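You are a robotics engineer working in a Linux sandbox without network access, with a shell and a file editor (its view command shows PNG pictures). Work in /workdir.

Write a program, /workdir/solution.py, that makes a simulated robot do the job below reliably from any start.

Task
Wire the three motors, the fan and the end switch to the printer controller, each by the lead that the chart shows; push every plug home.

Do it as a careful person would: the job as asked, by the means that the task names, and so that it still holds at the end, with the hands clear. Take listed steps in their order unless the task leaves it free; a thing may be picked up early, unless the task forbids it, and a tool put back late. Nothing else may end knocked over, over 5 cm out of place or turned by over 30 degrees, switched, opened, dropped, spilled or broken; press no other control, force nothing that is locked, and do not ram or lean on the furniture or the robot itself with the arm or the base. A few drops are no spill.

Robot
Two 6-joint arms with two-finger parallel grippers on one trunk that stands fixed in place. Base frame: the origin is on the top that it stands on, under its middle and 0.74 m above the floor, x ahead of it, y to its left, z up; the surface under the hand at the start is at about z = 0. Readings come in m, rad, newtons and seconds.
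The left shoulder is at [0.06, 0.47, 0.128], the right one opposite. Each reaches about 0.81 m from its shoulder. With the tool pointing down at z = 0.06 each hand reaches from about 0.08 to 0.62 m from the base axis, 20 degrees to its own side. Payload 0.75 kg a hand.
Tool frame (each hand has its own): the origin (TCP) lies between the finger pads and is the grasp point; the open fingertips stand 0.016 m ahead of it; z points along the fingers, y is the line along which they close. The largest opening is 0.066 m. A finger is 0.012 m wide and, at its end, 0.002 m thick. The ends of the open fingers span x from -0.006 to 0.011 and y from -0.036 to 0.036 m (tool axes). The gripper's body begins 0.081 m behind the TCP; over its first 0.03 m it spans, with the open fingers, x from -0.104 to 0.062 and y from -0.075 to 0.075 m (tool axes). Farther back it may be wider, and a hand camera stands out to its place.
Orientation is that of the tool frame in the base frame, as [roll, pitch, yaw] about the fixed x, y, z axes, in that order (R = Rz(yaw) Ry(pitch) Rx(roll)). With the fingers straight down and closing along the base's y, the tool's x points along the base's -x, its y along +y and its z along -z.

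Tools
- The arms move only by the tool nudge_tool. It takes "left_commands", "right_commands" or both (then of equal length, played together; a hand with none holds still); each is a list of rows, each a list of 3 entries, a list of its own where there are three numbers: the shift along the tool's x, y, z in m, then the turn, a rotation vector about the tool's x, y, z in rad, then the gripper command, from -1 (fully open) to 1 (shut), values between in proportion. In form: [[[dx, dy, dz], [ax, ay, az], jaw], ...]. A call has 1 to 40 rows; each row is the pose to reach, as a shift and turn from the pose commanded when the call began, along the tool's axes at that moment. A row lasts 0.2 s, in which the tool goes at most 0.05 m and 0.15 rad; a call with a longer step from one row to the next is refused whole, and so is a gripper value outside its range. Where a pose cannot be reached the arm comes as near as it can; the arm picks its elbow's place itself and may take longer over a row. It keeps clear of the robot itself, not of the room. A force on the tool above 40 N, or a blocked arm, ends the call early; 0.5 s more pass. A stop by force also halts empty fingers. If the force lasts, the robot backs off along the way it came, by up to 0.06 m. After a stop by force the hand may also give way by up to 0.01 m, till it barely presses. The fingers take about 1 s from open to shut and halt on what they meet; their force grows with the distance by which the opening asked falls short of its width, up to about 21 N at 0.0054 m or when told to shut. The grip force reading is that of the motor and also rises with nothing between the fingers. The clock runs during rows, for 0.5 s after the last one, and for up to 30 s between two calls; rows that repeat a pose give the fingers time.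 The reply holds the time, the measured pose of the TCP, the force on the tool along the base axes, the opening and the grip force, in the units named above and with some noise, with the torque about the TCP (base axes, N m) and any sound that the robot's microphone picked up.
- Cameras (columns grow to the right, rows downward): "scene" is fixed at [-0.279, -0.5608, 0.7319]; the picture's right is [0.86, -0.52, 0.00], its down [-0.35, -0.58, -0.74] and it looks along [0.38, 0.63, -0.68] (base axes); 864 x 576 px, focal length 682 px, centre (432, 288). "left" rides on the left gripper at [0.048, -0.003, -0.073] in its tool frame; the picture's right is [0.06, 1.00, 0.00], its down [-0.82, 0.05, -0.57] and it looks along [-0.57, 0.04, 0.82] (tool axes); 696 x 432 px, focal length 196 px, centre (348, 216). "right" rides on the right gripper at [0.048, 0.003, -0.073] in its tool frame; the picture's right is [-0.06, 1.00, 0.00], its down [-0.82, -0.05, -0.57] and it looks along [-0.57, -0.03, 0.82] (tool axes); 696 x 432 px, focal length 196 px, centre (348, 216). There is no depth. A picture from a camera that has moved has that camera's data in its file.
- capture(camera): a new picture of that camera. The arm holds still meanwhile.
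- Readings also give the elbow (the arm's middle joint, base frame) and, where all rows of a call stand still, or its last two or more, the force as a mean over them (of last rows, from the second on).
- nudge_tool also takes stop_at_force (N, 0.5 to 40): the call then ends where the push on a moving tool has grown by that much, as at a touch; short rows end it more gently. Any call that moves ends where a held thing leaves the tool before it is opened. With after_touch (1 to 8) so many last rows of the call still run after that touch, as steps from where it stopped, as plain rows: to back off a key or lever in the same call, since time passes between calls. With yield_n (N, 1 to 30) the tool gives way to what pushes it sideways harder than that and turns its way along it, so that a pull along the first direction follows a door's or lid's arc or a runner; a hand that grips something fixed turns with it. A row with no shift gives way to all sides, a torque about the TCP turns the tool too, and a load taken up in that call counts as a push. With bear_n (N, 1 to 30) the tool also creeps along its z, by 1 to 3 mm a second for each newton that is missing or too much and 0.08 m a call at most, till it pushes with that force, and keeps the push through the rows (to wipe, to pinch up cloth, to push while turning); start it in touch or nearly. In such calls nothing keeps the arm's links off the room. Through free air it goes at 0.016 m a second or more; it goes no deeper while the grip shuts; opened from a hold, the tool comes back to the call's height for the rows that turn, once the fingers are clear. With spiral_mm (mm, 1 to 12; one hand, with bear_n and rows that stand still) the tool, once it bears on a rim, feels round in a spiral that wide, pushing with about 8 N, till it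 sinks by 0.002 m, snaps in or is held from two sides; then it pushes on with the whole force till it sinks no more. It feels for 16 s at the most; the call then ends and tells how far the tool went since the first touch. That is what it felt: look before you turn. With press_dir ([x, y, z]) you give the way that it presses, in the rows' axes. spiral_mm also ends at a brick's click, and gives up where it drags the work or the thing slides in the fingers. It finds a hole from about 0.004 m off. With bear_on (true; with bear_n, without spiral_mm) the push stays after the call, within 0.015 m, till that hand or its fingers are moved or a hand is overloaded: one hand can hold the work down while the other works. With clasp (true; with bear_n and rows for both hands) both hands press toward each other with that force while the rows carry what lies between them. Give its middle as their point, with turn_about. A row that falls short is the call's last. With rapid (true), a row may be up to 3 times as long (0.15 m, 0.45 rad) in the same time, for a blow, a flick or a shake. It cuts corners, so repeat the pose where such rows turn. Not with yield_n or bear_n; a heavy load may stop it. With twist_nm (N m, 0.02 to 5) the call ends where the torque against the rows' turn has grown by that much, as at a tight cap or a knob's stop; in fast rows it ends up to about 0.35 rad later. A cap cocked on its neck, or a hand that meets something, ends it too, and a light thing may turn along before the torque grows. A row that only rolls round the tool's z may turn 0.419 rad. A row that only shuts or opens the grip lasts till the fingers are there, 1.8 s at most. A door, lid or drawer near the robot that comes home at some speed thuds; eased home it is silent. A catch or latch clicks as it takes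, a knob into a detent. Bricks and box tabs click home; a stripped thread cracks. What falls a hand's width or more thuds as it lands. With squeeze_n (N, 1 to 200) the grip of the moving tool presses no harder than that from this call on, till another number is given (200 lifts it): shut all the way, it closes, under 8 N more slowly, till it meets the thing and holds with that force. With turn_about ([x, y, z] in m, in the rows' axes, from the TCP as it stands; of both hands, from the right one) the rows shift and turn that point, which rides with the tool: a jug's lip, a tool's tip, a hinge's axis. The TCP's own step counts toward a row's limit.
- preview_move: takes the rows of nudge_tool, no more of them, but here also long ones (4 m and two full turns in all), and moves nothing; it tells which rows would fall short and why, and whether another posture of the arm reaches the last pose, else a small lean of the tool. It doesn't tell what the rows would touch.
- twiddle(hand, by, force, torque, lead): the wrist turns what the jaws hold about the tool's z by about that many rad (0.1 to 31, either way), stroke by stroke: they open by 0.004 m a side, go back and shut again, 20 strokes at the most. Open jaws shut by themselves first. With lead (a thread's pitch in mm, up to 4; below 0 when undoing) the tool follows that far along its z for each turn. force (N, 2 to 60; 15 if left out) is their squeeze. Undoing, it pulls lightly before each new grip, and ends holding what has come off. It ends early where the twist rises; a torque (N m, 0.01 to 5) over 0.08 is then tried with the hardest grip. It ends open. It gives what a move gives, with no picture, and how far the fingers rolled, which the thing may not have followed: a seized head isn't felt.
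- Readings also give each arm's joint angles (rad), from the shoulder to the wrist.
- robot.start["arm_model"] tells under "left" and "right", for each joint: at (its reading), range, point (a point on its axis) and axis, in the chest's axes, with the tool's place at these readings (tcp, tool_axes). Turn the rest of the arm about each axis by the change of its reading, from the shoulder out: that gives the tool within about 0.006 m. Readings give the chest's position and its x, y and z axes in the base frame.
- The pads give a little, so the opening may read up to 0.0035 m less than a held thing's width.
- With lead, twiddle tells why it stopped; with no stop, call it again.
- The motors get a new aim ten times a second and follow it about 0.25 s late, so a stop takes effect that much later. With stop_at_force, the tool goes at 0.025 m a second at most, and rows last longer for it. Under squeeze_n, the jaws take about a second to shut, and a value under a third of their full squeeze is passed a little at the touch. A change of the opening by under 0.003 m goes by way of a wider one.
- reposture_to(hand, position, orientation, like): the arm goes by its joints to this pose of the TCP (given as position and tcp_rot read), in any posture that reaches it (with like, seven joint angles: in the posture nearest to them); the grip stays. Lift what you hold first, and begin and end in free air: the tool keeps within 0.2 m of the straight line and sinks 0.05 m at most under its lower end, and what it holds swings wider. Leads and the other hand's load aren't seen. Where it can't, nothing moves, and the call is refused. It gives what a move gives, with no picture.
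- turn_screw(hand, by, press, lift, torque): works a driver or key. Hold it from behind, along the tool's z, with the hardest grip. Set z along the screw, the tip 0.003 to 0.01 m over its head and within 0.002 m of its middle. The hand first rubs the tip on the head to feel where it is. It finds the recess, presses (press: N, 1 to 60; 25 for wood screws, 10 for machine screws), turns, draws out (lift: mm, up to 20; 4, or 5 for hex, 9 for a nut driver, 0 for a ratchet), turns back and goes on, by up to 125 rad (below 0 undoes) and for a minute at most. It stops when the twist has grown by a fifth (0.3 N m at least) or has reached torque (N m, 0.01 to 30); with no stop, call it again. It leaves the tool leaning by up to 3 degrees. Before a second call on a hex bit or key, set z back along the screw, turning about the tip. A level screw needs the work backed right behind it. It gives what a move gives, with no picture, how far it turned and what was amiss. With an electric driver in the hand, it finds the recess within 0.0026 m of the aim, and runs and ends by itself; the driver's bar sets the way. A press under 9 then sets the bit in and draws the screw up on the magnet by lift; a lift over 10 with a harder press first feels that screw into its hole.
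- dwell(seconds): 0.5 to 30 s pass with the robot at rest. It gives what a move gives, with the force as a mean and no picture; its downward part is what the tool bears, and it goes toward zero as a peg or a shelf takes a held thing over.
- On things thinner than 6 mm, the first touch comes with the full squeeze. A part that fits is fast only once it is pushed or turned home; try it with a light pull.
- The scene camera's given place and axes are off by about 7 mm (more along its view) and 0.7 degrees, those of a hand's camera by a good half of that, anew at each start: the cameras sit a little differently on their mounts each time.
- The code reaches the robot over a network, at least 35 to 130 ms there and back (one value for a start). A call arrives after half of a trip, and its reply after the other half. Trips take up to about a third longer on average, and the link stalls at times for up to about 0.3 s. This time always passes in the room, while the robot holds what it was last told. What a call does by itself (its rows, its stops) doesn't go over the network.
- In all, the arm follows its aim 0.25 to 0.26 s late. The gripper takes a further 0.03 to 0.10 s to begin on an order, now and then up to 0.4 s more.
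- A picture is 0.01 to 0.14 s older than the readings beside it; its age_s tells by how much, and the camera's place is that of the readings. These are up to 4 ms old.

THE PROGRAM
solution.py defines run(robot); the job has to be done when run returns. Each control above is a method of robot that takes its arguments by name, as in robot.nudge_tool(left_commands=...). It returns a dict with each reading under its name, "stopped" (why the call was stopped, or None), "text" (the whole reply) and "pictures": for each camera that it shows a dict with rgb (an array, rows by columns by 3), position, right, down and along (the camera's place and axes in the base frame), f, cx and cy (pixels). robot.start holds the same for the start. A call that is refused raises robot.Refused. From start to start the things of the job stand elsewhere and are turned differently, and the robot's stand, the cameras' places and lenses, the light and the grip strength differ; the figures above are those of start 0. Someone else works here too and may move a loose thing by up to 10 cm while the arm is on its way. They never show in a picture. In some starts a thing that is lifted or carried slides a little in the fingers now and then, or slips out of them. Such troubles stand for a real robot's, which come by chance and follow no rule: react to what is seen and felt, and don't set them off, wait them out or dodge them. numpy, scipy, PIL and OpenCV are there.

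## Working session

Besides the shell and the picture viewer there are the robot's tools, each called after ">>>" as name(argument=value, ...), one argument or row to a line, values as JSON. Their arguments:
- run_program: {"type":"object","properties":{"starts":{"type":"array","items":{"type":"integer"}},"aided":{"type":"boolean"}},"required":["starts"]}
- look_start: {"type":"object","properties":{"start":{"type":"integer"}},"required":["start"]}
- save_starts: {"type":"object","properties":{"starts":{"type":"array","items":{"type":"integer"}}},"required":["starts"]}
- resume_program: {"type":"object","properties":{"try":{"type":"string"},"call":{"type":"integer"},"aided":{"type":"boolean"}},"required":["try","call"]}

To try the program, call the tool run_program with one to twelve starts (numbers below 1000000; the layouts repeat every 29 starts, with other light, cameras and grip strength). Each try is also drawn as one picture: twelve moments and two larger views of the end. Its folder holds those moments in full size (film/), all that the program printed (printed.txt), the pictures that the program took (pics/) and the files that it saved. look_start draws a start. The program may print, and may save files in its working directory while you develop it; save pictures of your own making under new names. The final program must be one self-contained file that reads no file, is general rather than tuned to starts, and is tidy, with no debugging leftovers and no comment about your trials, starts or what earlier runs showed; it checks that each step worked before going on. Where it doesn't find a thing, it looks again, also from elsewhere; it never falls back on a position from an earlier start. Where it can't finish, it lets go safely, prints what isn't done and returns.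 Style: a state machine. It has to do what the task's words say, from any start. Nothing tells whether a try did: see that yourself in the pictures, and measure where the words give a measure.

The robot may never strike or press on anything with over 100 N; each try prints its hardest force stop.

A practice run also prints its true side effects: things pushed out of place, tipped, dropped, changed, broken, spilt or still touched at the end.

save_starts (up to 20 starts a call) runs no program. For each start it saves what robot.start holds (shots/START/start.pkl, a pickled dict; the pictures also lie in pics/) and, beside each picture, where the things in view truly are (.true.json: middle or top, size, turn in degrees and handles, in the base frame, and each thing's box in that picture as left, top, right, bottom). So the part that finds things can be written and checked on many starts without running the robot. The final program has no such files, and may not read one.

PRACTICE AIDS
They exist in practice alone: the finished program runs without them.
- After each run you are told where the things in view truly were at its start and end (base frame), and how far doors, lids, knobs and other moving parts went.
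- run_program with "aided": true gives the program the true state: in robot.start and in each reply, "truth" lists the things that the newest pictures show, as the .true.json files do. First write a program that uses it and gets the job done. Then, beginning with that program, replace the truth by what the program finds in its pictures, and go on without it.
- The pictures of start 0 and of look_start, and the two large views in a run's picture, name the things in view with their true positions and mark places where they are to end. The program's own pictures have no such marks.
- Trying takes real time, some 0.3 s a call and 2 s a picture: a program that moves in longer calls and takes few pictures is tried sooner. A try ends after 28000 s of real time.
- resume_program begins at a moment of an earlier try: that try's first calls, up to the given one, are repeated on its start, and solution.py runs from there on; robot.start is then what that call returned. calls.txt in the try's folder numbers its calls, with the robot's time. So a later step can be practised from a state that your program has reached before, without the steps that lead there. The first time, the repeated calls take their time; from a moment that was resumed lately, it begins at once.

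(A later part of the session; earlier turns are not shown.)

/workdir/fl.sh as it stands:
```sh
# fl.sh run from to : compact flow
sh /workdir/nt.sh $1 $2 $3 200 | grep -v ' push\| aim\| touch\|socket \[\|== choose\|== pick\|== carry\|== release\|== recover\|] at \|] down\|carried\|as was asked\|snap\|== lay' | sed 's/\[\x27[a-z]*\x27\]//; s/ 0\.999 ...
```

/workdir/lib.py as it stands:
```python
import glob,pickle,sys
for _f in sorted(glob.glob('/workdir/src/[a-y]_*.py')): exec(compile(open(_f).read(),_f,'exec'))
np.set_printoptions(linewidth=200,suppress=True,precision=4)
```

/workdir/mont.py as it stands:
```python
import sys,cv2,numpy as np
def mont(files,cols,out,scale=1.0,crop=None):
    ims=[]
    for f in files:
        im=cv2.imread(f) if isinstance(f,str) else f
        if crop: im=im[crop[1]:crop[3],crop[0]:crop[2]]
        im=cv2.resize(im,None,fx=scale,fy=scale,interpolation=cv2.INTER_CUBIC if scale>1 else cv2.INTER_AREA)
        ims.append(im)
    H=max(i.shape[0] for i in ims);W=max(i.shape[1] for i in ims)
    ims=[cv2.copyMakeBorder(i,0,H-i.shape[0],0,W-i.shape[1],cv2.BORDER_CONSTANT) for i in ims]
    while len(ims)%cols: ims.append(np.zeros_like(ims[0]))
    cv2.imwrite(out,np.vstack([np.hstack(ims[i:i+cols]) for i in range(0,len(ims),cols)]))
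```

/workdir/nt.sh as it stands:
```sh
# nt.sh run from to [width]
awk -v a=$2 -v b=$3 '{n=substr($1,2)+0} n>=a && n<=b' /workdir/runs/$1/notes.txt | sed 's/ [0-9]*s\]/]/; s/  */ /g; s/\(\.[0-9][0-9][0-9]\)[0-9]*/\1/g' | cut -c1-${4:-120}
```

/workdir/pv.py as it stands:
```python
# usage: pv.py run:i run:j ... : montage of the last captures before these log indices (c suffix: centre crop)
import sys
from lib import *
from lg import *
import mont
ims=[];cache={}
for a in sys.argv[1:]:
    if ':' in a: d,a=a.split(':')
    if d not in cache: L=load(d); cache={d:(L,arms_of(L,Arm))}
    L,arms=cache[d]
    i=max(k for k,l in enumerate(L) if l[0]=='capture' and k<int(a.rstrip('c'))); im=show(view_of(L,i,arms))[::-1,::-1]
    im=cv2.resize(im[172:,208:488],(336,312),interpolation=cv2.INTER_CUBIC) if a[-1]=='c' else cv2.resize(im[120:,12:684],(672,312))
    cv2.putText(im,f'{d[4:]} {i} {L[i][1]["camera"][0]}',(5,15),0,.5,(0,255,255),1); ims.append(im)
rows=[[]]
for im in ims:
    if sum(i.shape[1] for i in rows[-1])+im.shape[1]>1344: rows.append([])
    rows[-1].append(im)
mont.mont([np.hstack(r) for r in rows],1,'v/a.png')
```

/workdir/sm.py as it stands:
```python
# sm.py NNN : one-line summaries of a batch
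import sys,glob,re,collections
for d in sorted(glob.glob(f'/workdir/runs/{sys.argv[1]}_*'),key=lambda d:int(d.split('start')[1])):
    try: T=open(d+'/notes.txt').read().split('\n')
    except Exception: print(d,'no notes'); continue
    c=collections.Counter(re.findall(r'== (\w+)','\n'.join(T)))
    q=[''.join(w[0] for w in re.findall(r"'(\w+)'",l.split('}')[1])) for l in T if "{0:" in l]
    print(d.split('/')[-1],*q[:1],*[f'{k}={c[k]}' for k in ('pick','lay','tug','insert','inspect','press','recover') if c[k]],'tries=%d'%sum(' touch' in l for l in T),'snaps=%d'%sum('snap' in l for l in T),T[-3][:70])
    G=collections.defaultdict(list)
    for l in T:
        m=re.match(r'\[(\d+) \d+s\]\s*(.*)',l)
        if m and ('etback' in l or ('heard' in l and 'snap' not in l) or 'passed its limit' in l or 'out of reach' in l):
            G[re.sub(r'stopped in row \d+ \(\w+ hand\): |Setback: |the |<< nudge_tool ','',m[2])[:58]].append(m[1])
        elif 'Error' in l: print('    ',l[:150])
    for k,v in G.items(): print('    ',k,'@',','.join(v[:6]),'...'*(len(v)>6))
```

>>> run_program(
  starts=[2,4,6,7,8,9,12,19],
  aided=true,
)

```text
start 2: the program ran to its end; ended at 690 s after 537 calls; force stops 0; side effects: none; picture: runs/015_start2/film.png
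truly, at the start (base frame, m): red lead middle [0.017, -0.077, 0.003]; red plug middle [0.138, -0.101, 0.006], turned -120.0 degrees; red plug middle [0.098, -0.17, 0.006], turned -120.0 degrees; blue lead middle [0.124, 0.257, 0.003]; blue plug middle [0.239, 0.303, 0.006], turned -87.0 degrees; blue plug middle [0.243, 0.223, 0.006], turned -87.0 degrees; green lead middle [0.001, 0.125, 0.003]; green plug middle [0.124, 0.142, 0.006], turned -101.0 degrees; green plug middle [0.109, 0.064, 0.006], turned -101.0 degrees; yellow lead middle [0.013, -0.253, 0.003]; yellow plug middle [0.13, -0.213, 0.006], turned -90.0 degrees; yellow plug middle [0.131, -0.293, 0.006], turned -90.0 degrees; purple lead middle [0.094, -0.132, 0.007]; purple plug middle [0.202, -0.075, 0.006], turned -83.0 degrees; purple plug middle [0.212, -0.154, 0.006], turned -83.0 degrees; wiring chart middle [0.524, -0.057, 0.133], turned -89.0 degrees
truly, at the end (base frame, m): red lead middle [0.172, 0.154, 0.014]; red plug middle [0.277, 0.27, 0.03], turned -90.0 degrees; red plug middle [0.276, 0.08, 0.03], turned -90.0 degrees; blue lead middle [0.167, 0.103, 0.017]; blue plug middle [0.277, 0.175, 0.03], turned -90.0 degrees; blue plug middle [0.277, 0.0, 0.03], turned -90.0 degrees; green lead middle [0.179, -0.075, 0.029]; green plug middle [0.277, -0.175, 0.03], turned -90.0 degrees; green plug middle [0.277, 0.04, 0.03], turned -90.0 degrees; yellow lead middle [0.166, -0.169, 0.013]; yellow plug middle [0.276, -0.08, 0.03], turned -90.0 degrees; yellow plug middle [0.276, -0.265, 0.03], turned -90.0 degrees; purple lead middle [0.191, -0.195, 0.014]; purple plug middle [0.276, -0.04, 0.03], turned -90.0 degrees; purple plug middle [0.276, -0.35, 0.03], turned -91.0 degrees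; wiring chart middle [0.524, -0.057, 0.133], turned -89.0 degrees
[538 690s] All five leads are plugged in.

start 4: the program ran to its end; ended at 681 s after 546 calls; force stops 0; side effects: none; picture: runs/015_start4/film.png
truly, at the start (base frame, m): red lead middle [0.067, -0.181, 0.003]; red plug middle [0.159, -0.097, 0.006], turned -67.0 degrees; red plug middle [0.191, -0.171, 0.006], turned -67.0 degrees; blue lead middle [0.194, 0.487, 0.003]; blue plug middle [0.312, 0.45, 0.006], turned -126.0 degrees; blue plug middle [0.266, 0.386, 0.006], turned -126.0 degrees; green lead middle [0.052, 0.134, 0.004]; green plug middle [0.147, 0.222, 0.006], turned -58.0 degrees; green plug middle [0.163, 0.156, 0.006], turned -55.0 degrees; yellow lead middle [0.104, -0.285, 0.003]; yellow plug middle [0.227, -0.267, 0.006], turned -100.0 degrees; yellow plug middle [0.213, -0.346, 0.006], turned -100.0 degrees; purple lead middle [0.092, 0.055, 0.003]; purple plug middle [0.207, 0.096, 0.006], turned -86.0 degrees; purple plug middle [0.211, 0.02, 0.006], turned -90.0 degrees
truly, at the end (base frame, m): red lead middle [0.187, 0.186, 0.019]; red plug middle [0.277, 0.32, 0.03], turned -90.0 degrees; red plug middle [0.277, 0.13, 0.03], turned -90.0 degrees; blue lead middle [0.165, 0.136, 0.013]; blue plug middle [0.276, 0.225, 0.029], turned -90.0 degrees; blue plug middle [0.276, 0.05, 0.03], turned -90.0 degrees; green lead middle [0.17, -0.012, 0.013]; green plug middle [0.276, 0.09, 0.03], turned -90.0 degrees; green plug middle [0.276, -0.125, 0.03], turned -90.0 degrees; yellow lead middle [0.166, -0.123, 0.012]; yellow plug middle [0.276, -0.03, 0.03], turned -90.0 degrees; yellow plug middle [0.276, -0.215, 0.029], turned -90.0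 degrees; purple lead middle [0.191, -0.145, 0.014]; purple plug middle [0.276, 0.01, 0.03], turned -90.0 degrees; purple plug middle [0.276, -0.3, 0.029], turned -90.0 degrees
[547 681s] All five leads are plugged in.

start 6: the program ran to its end; ended at 1173 s after 885 calls; force stops 0; side effects: none; picture: runs/015_start6/film.png
truly, at the start (base frame, m): red lead middle [0.047, -0.208, 0.003]; red plug middle [0.139, -0.124, 0.006], turned -69.0 degrees; red plug middle [0.17, -0.198, 0.006], turned -68.0 degrees; blue lead middle [0.062, 0.266, 0.003]; blue plug middle [0.132, 0.368, 0.006], turned -53.0 degrees; blue plug middle [0.18, 0.304, 0.006], turned -53.0 degrees; green lead middle [0.065, 0.1, 0.003]; green plug middle [0.158, 0.181, 0.006], turned -67.0 degrees; green plug middle [0.189, 0.107, 0.006], turned -69.0 degrees; yellow lead middle [-0.024, -0.235, 0.002]; yellow plug middle [0.09, -0.182, 0.006], turned -81.0 degrees; yellow plug middle [0.096, -0.265, 0.006], turned -84.0 degrees; purple lead middle [0.076, -0.003, 0.004]; purple plug middle [0.2, 0.003, 0.006], turned -105.0 degrees; purple plug middle [0.178, -0.073, 0.006], turned -104.0 degrees; wiring chart middle [0.517, -0.089, 0.133], turned -87.0 degrees
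truly, at the end (base frame, m): red lead middle [0.18, 0.139, 0.016]; red plug middle [0.277, 0.27, 0.03], turned -90.0 degrees; red plug middle [0.276, 0.08, 0.03], turned -90.0 degrees; blue lead middle [0.165, 0.091, 0.017]; blue plug middle [0.277, 0.175, 0.03], turned -90.0 degrees; blue plug middle [0.276, 0.0, 0.03], turned -90.0 degrees; green lead middle [0.131, 0.058, 0.007]; green plug middle [0.221, 0.141, 0.006], turned 117.0 degrees; green plug middle [0.17, -0.073, 0.01], turned 64.0 degrees; yellow lead middle [0.167, -0.174, 0.011]; yellow plug middle [0.276, -0.08, 0.03], turned -90.0 degrees; yellow plug middle [0.276, -0.265, 0.03], turned -90.0 degrees; purple lead middle [0.19, -0.196, 0.016]; purple plug middle [0.276, -0.04, 0.03], turned -90.0 degrees; purple plug middle [0.276, -0.35, 0.03], turned -91.0 degrees; wiring chart middle [0.517, -0.089, 0.133], turned -87.0 degrees
[886 1173s] Not plugged in: Z port, Z motor

start 7: the program ran to its end; ended at 664 s after 547 calls; force stops 0; side effects: none; picture: runs/015_start7/film.png
truly, at the start (base frame, m): red lead middle [-0.021, -0.029, 0.002]; red plug middle [0.099, 0.004, 0.006], turned -94.0 degrees; red plug middle [0.094, -0.076, 0.006], turned -94.0 degrees; blue lead middle [0.071, 0.382, 0.003]; blue plug middle [0.19, 0.349, 0.006], turned -124.0 degrees; blue plug middle [0.145, 0.283, 0.006], turned -124.0 degrees; green lead middle [0.084, 0.154, 0.003]; green plug middle [0.205, 0.19, 0.006], turned -93.0 degrees; green plug middle [0.198, 0.115, 0.007], turned -87.0 degrees; yellow lead middle [0.003, -0.226, 0.003]; yellow plug middle [0.123, -0.257, 0.006], turned -123.0 degrees; yellow plug middle [0.079, -0.323, 0.006], turned -123.0 degrees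; purple lead middle [0.093, 0.099, 0.004]; purple plug middle [0.212, 0.068, 0.006], turned -123.0 degrees; purple plug middle [0.169, 0.001, 0.006], turned -123.0 degrees; wiring chart middle [0.525, 0.004, 0.133], turned -89.0 degrees
truly, at the end (base frame, m): red lead middle [0.206, 0.148, 0.013]; red plug middle [0.277, 0.08, 0.03], turned -90.0 degrees; blue lead middle [0.165, 0.085, 0.014]; blue plug middle [0.276, 0.175, 0.03], turned -90.0 degrees; blue plug middle [0.276, 0.0, 0.03], turned -90.0 degrees; green lead middle [0.174, -0.05, 0.015]; green plug middle [0.276, 0.04, 0.03], turned -90.0 degrees; green plug middle [0.277, -0.175, 0.03], turned -90.0 degrees; yellow lead middle [0.167, -0.175, 0.011]; yellow plug middle [0.276, -0.08, 0.03], turned -90.0 degrees; yellow plug middle [0.277, -0.265, 0.03], turned -90.0 degrees; purple lead middle [0.191, -0.193, 0.017]; purple plug middle [0.276, -0.04, 0.03], turned -90.0 degrees; purple plug middle [0.277, -0.35, 0.03], turned -90.0 degrees
[548 664s] All five leads are plugged in.

start 8: the program ran to its end; ended at 787 s after 644 calls; force stops 0; side effects: none; picture: runs/015_start8/film.png
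truly, at the start (base frame, m): red lead middle [0.107, -0.119, 0.004]; red plug middle [0.231, -0.118, 0.006], turned -109.0 degrees; red plug middle [0.205, -0.194, 0.006], turned -109.0 degrees; blue lead middle [-0.051, 0.24, 0.0]; blue plug middle [0.055, 0.303, 0.006], turned -78.0 degrees; blue plug middle [0.072, 0.225, 0.006], turned -79.0 degrees; green lead middle [0.072, 0.207, 0.003]; green plug middle [0.195, 0.192, 0.006], turned -116.0 degrees; green plug middle [0.16, 0.12, 0.006], turned -116.0 degrees; yellow lead middle [0.093, -0.361, 0.003]; yellow plug middle [0.21, -0.32, 0.006], turned -89.0 degrees; yellow plug middle [0.211, -0.4, 0.006], turned -89.0 degrees; purple lead middle [0.115, -0.043, 0.003]; purple plug middle [0.185, 0.059, 0.006], turned -53.0 degrees; purple plug middle [0.233, -0.005, 0.006], turned -54.0 degrees; wiring chart middle [0.527, -0.075, 0.133], turned -90.0 degrees
truly, at the end (base frame, m): red lead middle [0.183, 0.136, 0.02]; red plug middle [0.276, 0.27, 0.03], turned -90.0 degrees; red plug middle [0.276, 0.079, 0.03], turned -87.0 degrees; blue lead middle [0.165, 0.085, 0.013]; blue plug middle [0.276, 0.175, 0.03], turned -90.0 degrees; blue plug middle [0.276, 0.0, 0.03], turned -90.0 degrees; green lead middle [0.172, -0.055, 0.013]; green plug middle [0.276, 0.04, 0.03], turned -90.0 degrees; green plug middle [0.276, -0.175, 0.03], turned -90.0 degrees; yellow lead middle [0.167, -0.173, 0.011]; yellow plug middle [0.276, -0.08, 0.03], turned -90.0 degrees; yellow plug middle [0.277, -0.265, 0.03], turned -90.0 degrees; purple lead middle [0.19, -0.195, 0.016]; purple plug middle [0.276, -0.04, 0.03], turned -90.0 degrees; purple plug middle [0.276, -0.35, 0.029], turned -91.0 degrees; wiring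 chart middle [0.527, -0.075, 0.133], turned -90.0 degrees
[645 787s] All five leads are plugged in.

start 9: the program ran to its end; ended at 747 s after 560 calls; force stops 0; side effects: none; picture: runs/015_start9/film.png
truly, at the start (base frame, m): red lead middle [0.022, -0.015, 0.003]; red plug middle [0.143, 0.013, 0.006], turned -97.0 degrees; red plug middle [0.133, -0.076, 0.006], turned -100.0 degrees; blue lead middle [0.125, 0.273, 0.003]; blue plug middle [0.238, 0.324, 0.006], turned -85.0 degrees; blue plug middle [0.246, 0.244, 0.006], turned -85.0 degrees; green lead middle [0.101, 0.1, 0.003]; green plug middle [0.191, 0.185, 0.006], turned -65.0 degrees; green plug middle [0.224, 0.112, 0.006], turned -65.0 degrees; yellow lead middle [0.01, -0.313, 0.003]; yellow plug middle [0.121, -0.257, 0.006], turned -82.0 degrees; yellow plug middle [0.132, -0.336, 0.006], turned -82.0 degrees; purple lead middle [0.136, -0.083, 0.003]; purple plug middle [0.249, -0.03, 0.006], turned -84.0 degrees; purple plug middle [0.257, -0.11, 0.006], turned -85.0 degrees; wiring chart middle [0.52, -0.025, 0.133], turned -87.0 degrees
truly, at the end (base frame, m): red lead middle [0.17, 0.156, 0.013]; red plug middle [0.276, 0.27, 0.029], turned -90.0 degrees; red plug middle [0.276, 0.08, 0.03], turned -90.0 degrees; blue lead middle [0.168, 0.106, 0.017]; blue plug middle [0.276, 0.175, 0.03], turned -90.0 degrees; blue plug middle [0.277, 0.0, 0.03], turned -90.0 degrees; green lead middle [0.173, -0.06, 0.013]; green plug middle [0.276, 0.04, 0.03], turned -90.0 degrees; green plug middle [0.277, -0.175, 0.03], turned -90.0 degrees; yellow lead middle [0.166, -0.172, 0.013]; yellow plug middle [0.277, -0.08, 0.03], turned -90.0 degrees; yellow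 plug middle [0.277, -0.265, 0.03], turned -90.0 degrees; purple lead middle [0.191, -0.196, 0.013]; purple plug middle [0.276, -0.04, 0.03], turned -90.0 degrees; purple plug middle [0.277, -0.35, 0.03], turned -90.0 degrees
[561 747s] All five leads are plugged in.

start 12: the program ran to its end; ended at 693 s after 569 calls; force stops 0; side effects: none; picture: runs/015_start12/film.png
truly, at the start (base frame, m): red lead middle [0.096, -0.14, 0.003]; red plug middle [0.211, -0.095, 0.006], turned -88.0 degrees; red plug middle [0.214, -0.175, 0.006], turned -88.0 degrees; blue lead middle [-0.035, 0.192, 0.002]; blue plug middle [0.073, 0.252, 0.006], turned -80.0 degrees; blue plug middle [0.087, 0.173, 0.006], turned -80.0 degrees; green lead middle [-0.003, 0.066, 0.003]; green plug middle [0.119, 0.085, 0.006], turned -100.0 degrees; green plug middle [0.105, 0.006, 0.006], turned -100.0 degrees; yellow lead middle [0.121, -0.292, 0.003]; yellow plug middle [0.243, -0.268, 0.006], turned -98.0 degrees; yellow plug middle [0.232, -0.347, 0.006], turned -98.0 degrees; purple lead middle [0.099, 0.017, 0.003]; purple plug middle [0.221, 0.041, 0.006], turned -98.0 degrees; purple plug middle [0.21, -0.038, 0.006], turned -98.0 degrees; wiring chart middle [0.498, -0.018, 0.133], turned -88.0 degrees
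truly, at the end (base frame, m): red lead middle [0.167, 0.176, 0.013]; red plug middle [0.277, 0.27, 0.03], turned -90.0 degrees; red plug middle [0.276, 0.08, 0.029], turned -90.0 degrees; blue lead middle [0.165, 0.086, 0.015]; blue plug middle [0.276, 0.175, 0.03], turned -90.0 degrees; blue plug middle [0.277, 0.0, 0.03], turned -90.0 degrees; green lead middle [0.17, -0.069, 0.014]; green plug middle [0.276, 0.04, 0.03], turned -90.0 degrees; green plug middle [0.276, -0.175, 0.03], turned -90.0 degrees; yellow lead middle [0.167, -0.179, 0.012]; yellow plug middle [0.276, -0.08, 0.03], turned -90.0 degrees; yellow plug middle [0.276, -0.265, 0.03], turned -90.0 degrees; purple lead middle [0.19, -0.193, 0.017]; purple plug middle [0.276, -0.04, 0.03], turned -90.0 degrees; purple plug middle [0.276, -0.35, 0.03], turned -91.0 degrees; wiring chart middle [0.498, -0.018, 0.133], turned -88.0 degrees
[570 692s] All five leads are plugged in.

start 19: the program ran to its end; ended at 1318 s after 912 calls; force stops 0; side effects: none; picture: runs/015_start19/film.png
truly, at the start (base frame, m): red lead middle [0.128, -0.182, 0.004]; red plug middle [0.246, -0.162, 0.006], turned -98.0 degrees; red plug middle [0.234, -0.241, 0.006], turned -98.0 degrees; blue lead middle [-0.049, 0.248, 0.001]; blue plug middle [0.074, 0.244, 0.006], turned -110.0 degrees; blue plug middle [0.046, 0.168, 0.007], turned -111.0 degrees; green lead middle [0.023, 0.165, 0.003]; green plug middle [0.145, 0.202, 0.006], turned -89.0 degrees; green plug middle [0.134, 0.143, 0.006], turned -79.0 degrees; yellow lead middle [0.051, -0.209, 0.003]; yellow plug middle [0.159, -0.148, 0.006], turned -79.0 degrees; yellow plug middle [0.173, -0.227, 0.006], turned -79.0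 degrees; purple lead middle [0.095, 0.054, 0.003]; purple plug middle [0.219, 0.029, 0.006], turned -114.0 degrees; purple plug middle [0.174, -0.036, 0.006], turned -121.0 degrees; wiring chart middle [0.516, 0.012, 0.133], turned -94.0 degrees
truly, at the end (base frame, m): red lead middle [0.113, 0.06, 0.01]; red plug middle [0.175, 0.221, 0.01], turned -100.0 degrees; red plug middle [0.202, -0.112, 0.01], turned -144.0 degrees; blue lead middle [0.165, 0.087, 0.014]; blue plug middle [0.276, 0.175, 0.03], turned -90.0 degrees; blue plug middle [0.276, 0.0, 0.03], turned -90.0 degrees; green lead middle [0.17, -0.068, 0.013]; green plug middle [0.276, 0.04, 0.03], turned -90.0 degrees; green plug middle [0.276, -0.175, 0.03], turned -90.0 degrees; yellow lead middle [0.167, -0.172, 0.011]; yellow plug middle [0.276, -0.08, 0.03], turned -90.0 degrees; yellow plug middle [0.276, -0.265, 0.03], turned -90.0 degrees; purple lead middle [0.19, -0.193, 0.016]; purple plug middle [0.276, -0.041, 0.03], turned -89.0 degrees; purple plug middle [0.276, -0.35, 0.03], turned -92.0 degrees
[913 1318s] Not plugged in: X motor, X port
```

```bash
cd /workdir; python sm.py 015; cat > fs.sh <<'E'
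# fs.sh run from to : very compact flow
sh /workdir/fl.sh $1 $2 $3 ${4:-150} | grep -v "\] tip\|seated fit\|== inspect"
E
sh fs.sh 015_start19 45 420
```

```text
015_start2 rpygbrygbp pick=12 lay=2 insert=10 inspect=10 press=1 tries=10 snaps=10 [538 690s] All five leads are plugged in.
015_start4 rpygbrygbp pick=13 lay=3 insert=10 inspect=10 press=1 tries=10 snaps=10 [547 681s] All five leads are plugged in.
015_start6 rypgbrygbp pick=27 lay=18 tug=1 insert=8 inspect=10 press=2 recover=2 tries=8 snaps=8 [886 1173s] Not plugged in: Z port, Z motor
     right hand was stopped: force on tool changed by as much a @ 750,814 
015_start7 ypgrbrygbp pick=11 lay=2 tug=1 insert=10 inspect=10 recover=2 tries=10 snaps=10 [548 664s] All five leads are plugged in.
     right hand was stopped: held thing left tool; commanded po @ 218 
     ["right hand out of reach, approached as far as arm can: r @ 350 
     right hand was stopped: None @ 350 
015_start8 rypgbrygbp pick=15 lay=5 tug=1 insert=11 inspect=16 tries=11 snaps=11 [645 787s] All five leads are plugged in.
     ['heard: pop'] @ 316 
015_start9 rpygbrygbp pick=14 lay=4 insert=10 inspect=10 tries=10 snaps=10 [561 747s] All five leads are plugged in.
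015_start12 rypgbrygbp pick=13 lay=3 insert=10 inspect=10 tries=10 snaps=10 [570 692s] All five leads are plugged in.
015_start19 ypgbrrygbp pick=28 lay=17 insert=8 inspect=10 recover=1 tries=8 snaps=8 [913 1318s] Not plugged in: X motor, X port
     right hand was stopped: held thing left tool; commanded po @ 63 
[48] {0: 'red', 1: 'blue', 2: 'red', 3: 'green', 4: 'blue', 5: 'purple', 6: 'yellow', 7: 'green', 8: 'yellow', 9: 'purple'} ['yellow', 'purple', 'gree
[48] plugs yellow [<yellow 0.165 -0.149 z6.0 yaw9 s0.71>, <yellow 0.180 -0.226 z6.4 yaw10 s0.77>] ['bo bo noX ', 'bo^ boX noX ']
[53] near <yellow 0.166 -0.148 z6.7 yaw11 s0.80> bo^ bo noX 
[54] spot body facing 11
[58] width 0.015 [-0.1 0.9 3.5]
[59] held [ 2.643 0.718 14.115] [ 0.318 -1.076 10.542] -0.347
[63] << nudge_tool ['stopped in row 1 (right hand): the held thing left the tool; the commanded pose is now the measured one']
[63] Setback: the right hand was stopped: stopped in row 1 (right hand): the held thing left the tool; the commanded pose is now the measured one
[70] plugs yellow [<yellow 0.157 -0.151 z6.7 yaw10 s0.83>, <yellow 0.180 -0.227 z6.1 yaw13 s0.80>] ['bo bo noX ', 'bo^ boX noX ']
[73] near <yellow 0.157 -0.151 z6.9 yaw10 s0.80> bo bo noX 
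[74] spot body facing 10
[78] width 0.015 [-0.2 0.5 5.4]
[79] held [ 2.581 0.745 12.553] [ 0.065 -0.576 9.466] -0.359
[84] == insert  6 right
[87] held [ 2.449 0.688 12.451] [-0.196 -0.106 -0.05 ] -0.359
[103] plugs yellow [<yellow 0.189 -0.215 z6.3 yaw-14 s0.74>] ['bo^ boX noX ']
[106] near <yellow 0.189 -0.214 z7.2 yaw-14 s0.72> bo^ boX noX 
[107] spot body facing -14
[111] width 0.015 [-0.7 -0.6 5.2]
[112] held [ 0.866 0.722 14.561] [ 0.059 -0.593 -13.847] 0.957 -0.340
[117] == insert  8 right
[120] held [ 0.98 0.59 14.744] [ 0.119 0.421 -0.538] -0.342
[137] plugs purple [<purple 0.227 0.029 z6.3 yaw-23 s0.88>, <purple 0.182 -0.036 z10.2 yaw-31 s0.79 R57>] ['bo bo no ', 'bo bo no ']
[140] near <purple 0.182 -0.036 z6.6 yaw-31 s0.79> bo bo no 
[141] spot body facing -31
[145] width 0.015 [-1.2 -2.6 1.1]
[146] held [ 1.074 0.678 12.732] [ 0.156 0.427 -29.783] 0.977 -0.316
[151] == insert  9 right
[154] held [ 0.778 0.558 12.928] [ 0.062 -0.827 -0.552] -0.319
[171] plugs purple [<purple 0.209 -0.021 z7.0 yaw64 s0.88>] ['bo bo no ']
[174] near <purple 0.209 -0.022 z6.3 yaw65 s0.81> bo bo no 
[175] spot body facing 65
[179] width 0.015 [-1.6 -5.3 1.2]
[180] held [ 1.97 0.529 13.623] [ 0.27 -0.777 64.462] -0.290
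[185] == insert  5 right
[188] held [ 2.05 0.364 13.465] [-0.146 0.571 0.13 ] -0.289
[212] plugs green [<green 0.152 0.202 z5.8 yaw2 s0.84>, <green 0.140 0.143 z6.0 yaw11 s0.88>] ['bo bo no ', 'bo bo no ']
[215] near <green 0.141 0.143 z6.2 yaw11 s0.83> bo bo no 
[216] spot body facing 11
[220] width 0.014 [-1. 4.5 1.5]
[221] held [ 3.438 -1.202 12.917] [-0.09 1.462 11.343] 0.998 -0.315
[224] lay at [ 0.18 -0.04 0.006] 0.0 
[235] plugs green [<green 0.154 0.204 z6.1 yaw17 s0.86>, <green 0.179 -0.038 z8.8 yaw-25 s0.62 R-81>] ['bo bo no ', 'bo bo no ']
[240] near <green 0.180 -0.038 z6.3 yaw-25 s0.82> bo bo no 
[241] spot body facing -25
[245] width 0.015 [-0.4 7.3 8.1]
[246] held [ 1.703 0.414 12.391] [ 0.167 1.118 -26.858] 0.972 -0.289
[251] == insert  7 right
[254] held [ 1.275 0.235 12.928] [-0.185 -0.272 0.571] 0.965 -0.297
[276] plugs green [<green 0.132 0.172 z8.9 yaw77 s0.82 R77>] ['bo bo no ']
[279] near <green 0.134 0.171 z5.7 yaw78 s0.80> bo bo no 
[280] spot body facing 78
[284] width 0.015 [0.1 2.1 2.6]
[285] held [ 0.663 -1.112 13.224] [-1.381 1.468 78.469] -0.310
[290] == insert  3 left
[293] held [ 0.752 -1.223 13.13 ] [-0.222 0.212 0.538] -0.308
[321] plugs blue [<blue 0.088 0.245 z8.3 yaw44 s0.87 R84>, <blue 0.169 -0.007 z6.5 yaw-24 s0.78>] ['bo bo no ', 'bo^ boX no ']
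[326] near <blue 0.170 -0.006 z6.3 yaw-24 s0.79> bo^ boX no 
[327] spot body facing -24
[331] width 0.015 [0.4 1.2 5.2]
[332] held [ 1.91 0.326 14.476] [ 0.637 1.779 -24.715] -0.285
[337] == insert  4 right
[340] held [ 1.67 0.268 15.112] [-0.305 -6. 0.405] -0.286
[365] plugs blue [<blue 0.090 0.243 z6.2 yaw80 s0.88>] ['bo bo no ']
[368] near <blue 0.092 0.242 z5.9 yaw81 s0.83> bo bo no 
[369] spot body facing 81
[373] width 0.015 [ 0.2 -2. 7.9]
[374] held [ 1.118 -1.258 12.869] [-0.692 0.904 80.083] -0.298
[379] == insert  1 left
[382] held [ 1.245 -1.272 12.989] [ 0.108 -1.223 0.483] 0.993 -0.301
[404] plugs red [<red 0.256 -0.161 z6.1 yaw-33 s0.83>, <red 0.226 -0.249 z6.1 yaw-33 s0.84>] ['boX bo noX ', 'bo bo noX ']
[407] near <red 0.256 -0.160 z6.6 yaw-33 s0.81> boX bo noX 
[408] spot boot facing -33
[412] width 0.004 [-1.1 -0.1 6. ]
[415] lay at [0.172 0.056 0.006] 0.0 
```

```bash
cd /workdir; sh fs.sh 015_start19 404 880 130 | grep -v "spot body\|plugs red"; python pv.py 015_start19:44 404 440 470 520 600
```

```text
[407] near <red 0.256 -0.160 z6.6 yaw-33 s0.81> boX bo noX 
[408] spot boot facing -33
[412] width 0.004 [-1.1 -0.1 6. ]
[415] lay at [0.172 0.056 0.006] 0.0 
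[450] near <red 0.169 0.069 z6.7 yaw-148 s0.49> bo bo no 
[455] width 0.015 [0.4 0.1 5. ]
[458] lay at [0.18 0.113 0.006] 0.0 
[474] near <red 0.222 0.109 z10.0 yaw-87 s0.82 R-28> bo bo no 
[479] width 0.018 [ 0.8 -1.3 5.7]
[482] lay at [0.18 0.115 0.006] 56.435 AWRY
[497] near <red 0.185 0.112 z7.9 yaw169 s0.46 R11> bo bo no 
[502] width 0.015 [ 0.4 -0.1 3.7]
[505] lay at [0.18 0.07 0.006] 12.374 
[521] near <red 0.211 0.125 z5.4 yaw-28 s0.23> bo bo no 
[525] near <red 0.210 0.127 z6.7 yaw-94 s0.32> bo bo no 
[528] near <red 0.207 0.126 z9.4 yaw-21 s0.69 R-12> bo bo no 
[531] near <red 0.212 0.127 z6.1 yaw-98 s0.44> bo bo no 
[537] near <red 0.208 0.128 z8.7 yaw-30 s0.29 R-58> bo bo no 
[541] near <red 0.211 0.126 z5.5 yaw-90 s0.32> bo bo no 
[547] near <red 0.209 0.128 z10.3 yaw150 s0.32 R59> bo bo no 
[551] near <red 0.208 0.127 z10.3 yaw-38 s0.70 R-25> bo bo no 
[552] spot nose facing -38
[556] width 0.015 [-1.1 1. 5.3]
[559] lay at [0.18 0.1 0.006] -15.083 
[573] near <red 0.179 0.098 z8.9 yaw-25 s0.55 R-13> bo bo no 
[575] rolled -13.048
[579] width 0.015 [0. 0.5 4.3]
[580] held [ 2.461 -1.255 8.048] [ -6.351 31.694 -27.345] 0.989 -0.258
[583] lay at [0.212 0.126 0.006] -18.016 
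[597] near <red 0.216 0.124 z6.9 yaw-21 s0.27 R-13> bo bo no 
[598] spot boot facing -21
[602] width 0.002 [0.1 0.5 3.7]
[605] lay at [0.172 0.191 0.006] 77.592 
[619] near <red 0.182 0.176 z8.6 yaw-170 s0.41 R55> bo bo no 
[624] width 0.014 [-1.4 3.5 4.6]
[627] lay at [0.172 0.219 0.006] 89.530 
[654] near <red 0.164 0.256 z10.6 yaw-17 s0.83 R-42> bo bo no 
[660] width 0.018 [-1.1 -2. 3.8]
[663] lay at [0.204 0.226 0.006] 52.796 AWRY
[689] near <red 0.205 0.239 z10.4 yaw-1 s0.83 R-53> bo bo no 
[694] width 0.017 [ 0.6 -0.5 6.1]
[697] lay at [0.148 0.246 0.006] 67.539 AWRY
[723] near <red 0.158 0.249 z10.1 yaw35 s0.83 R-63> bo bo no 
[728] width 0.011 [-1.1 2.3 5.2]
[731] lay at [0.196 0.226 0.006] 45.234 AWRY
[757] near <red 0.201 0.226 z10.1 yaw9 s0.82 R-62> bo bo no 
[762] width 0.011 [-0.2 0.1 2.8]
[765] lay at [0.156 0.257 0.006] 92.208 AWRY
[779] near <red 0.167 0.262 z9.0 yaw67 s0.82 R-90> bo bo no 
[784] width 0.011 [-0.2 4.7 0.4]
[787] lay at [0.196 0.238 0.006] 77.902 AWRY
[813] near <red 0.218 0.247 z8.3 yaw36 s0.79 R-82> bo bo no 
[818] width 0.011 [ 0.1 -0.7 0.3]
[821] lay at [0.164 0.24 0.006] -19.671 AWRY
[835] near <red 0.164 0.240 z10.5 yaw1 s0.85 R-60> bo bo no 
[840] width 0.010 [0. 2. 1.9]
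[843] lay at [0.212 0.241 0.006] 82.888 AWRY
[857] near <red 0.232 0.243 z9.2 yaw53 s0.81 R88> bo bo no 
[862] width 0.011 [-1.2 2.5 1.7]
[865] lay at [0.18 0.223 0.006] -15.969 AWRY
```

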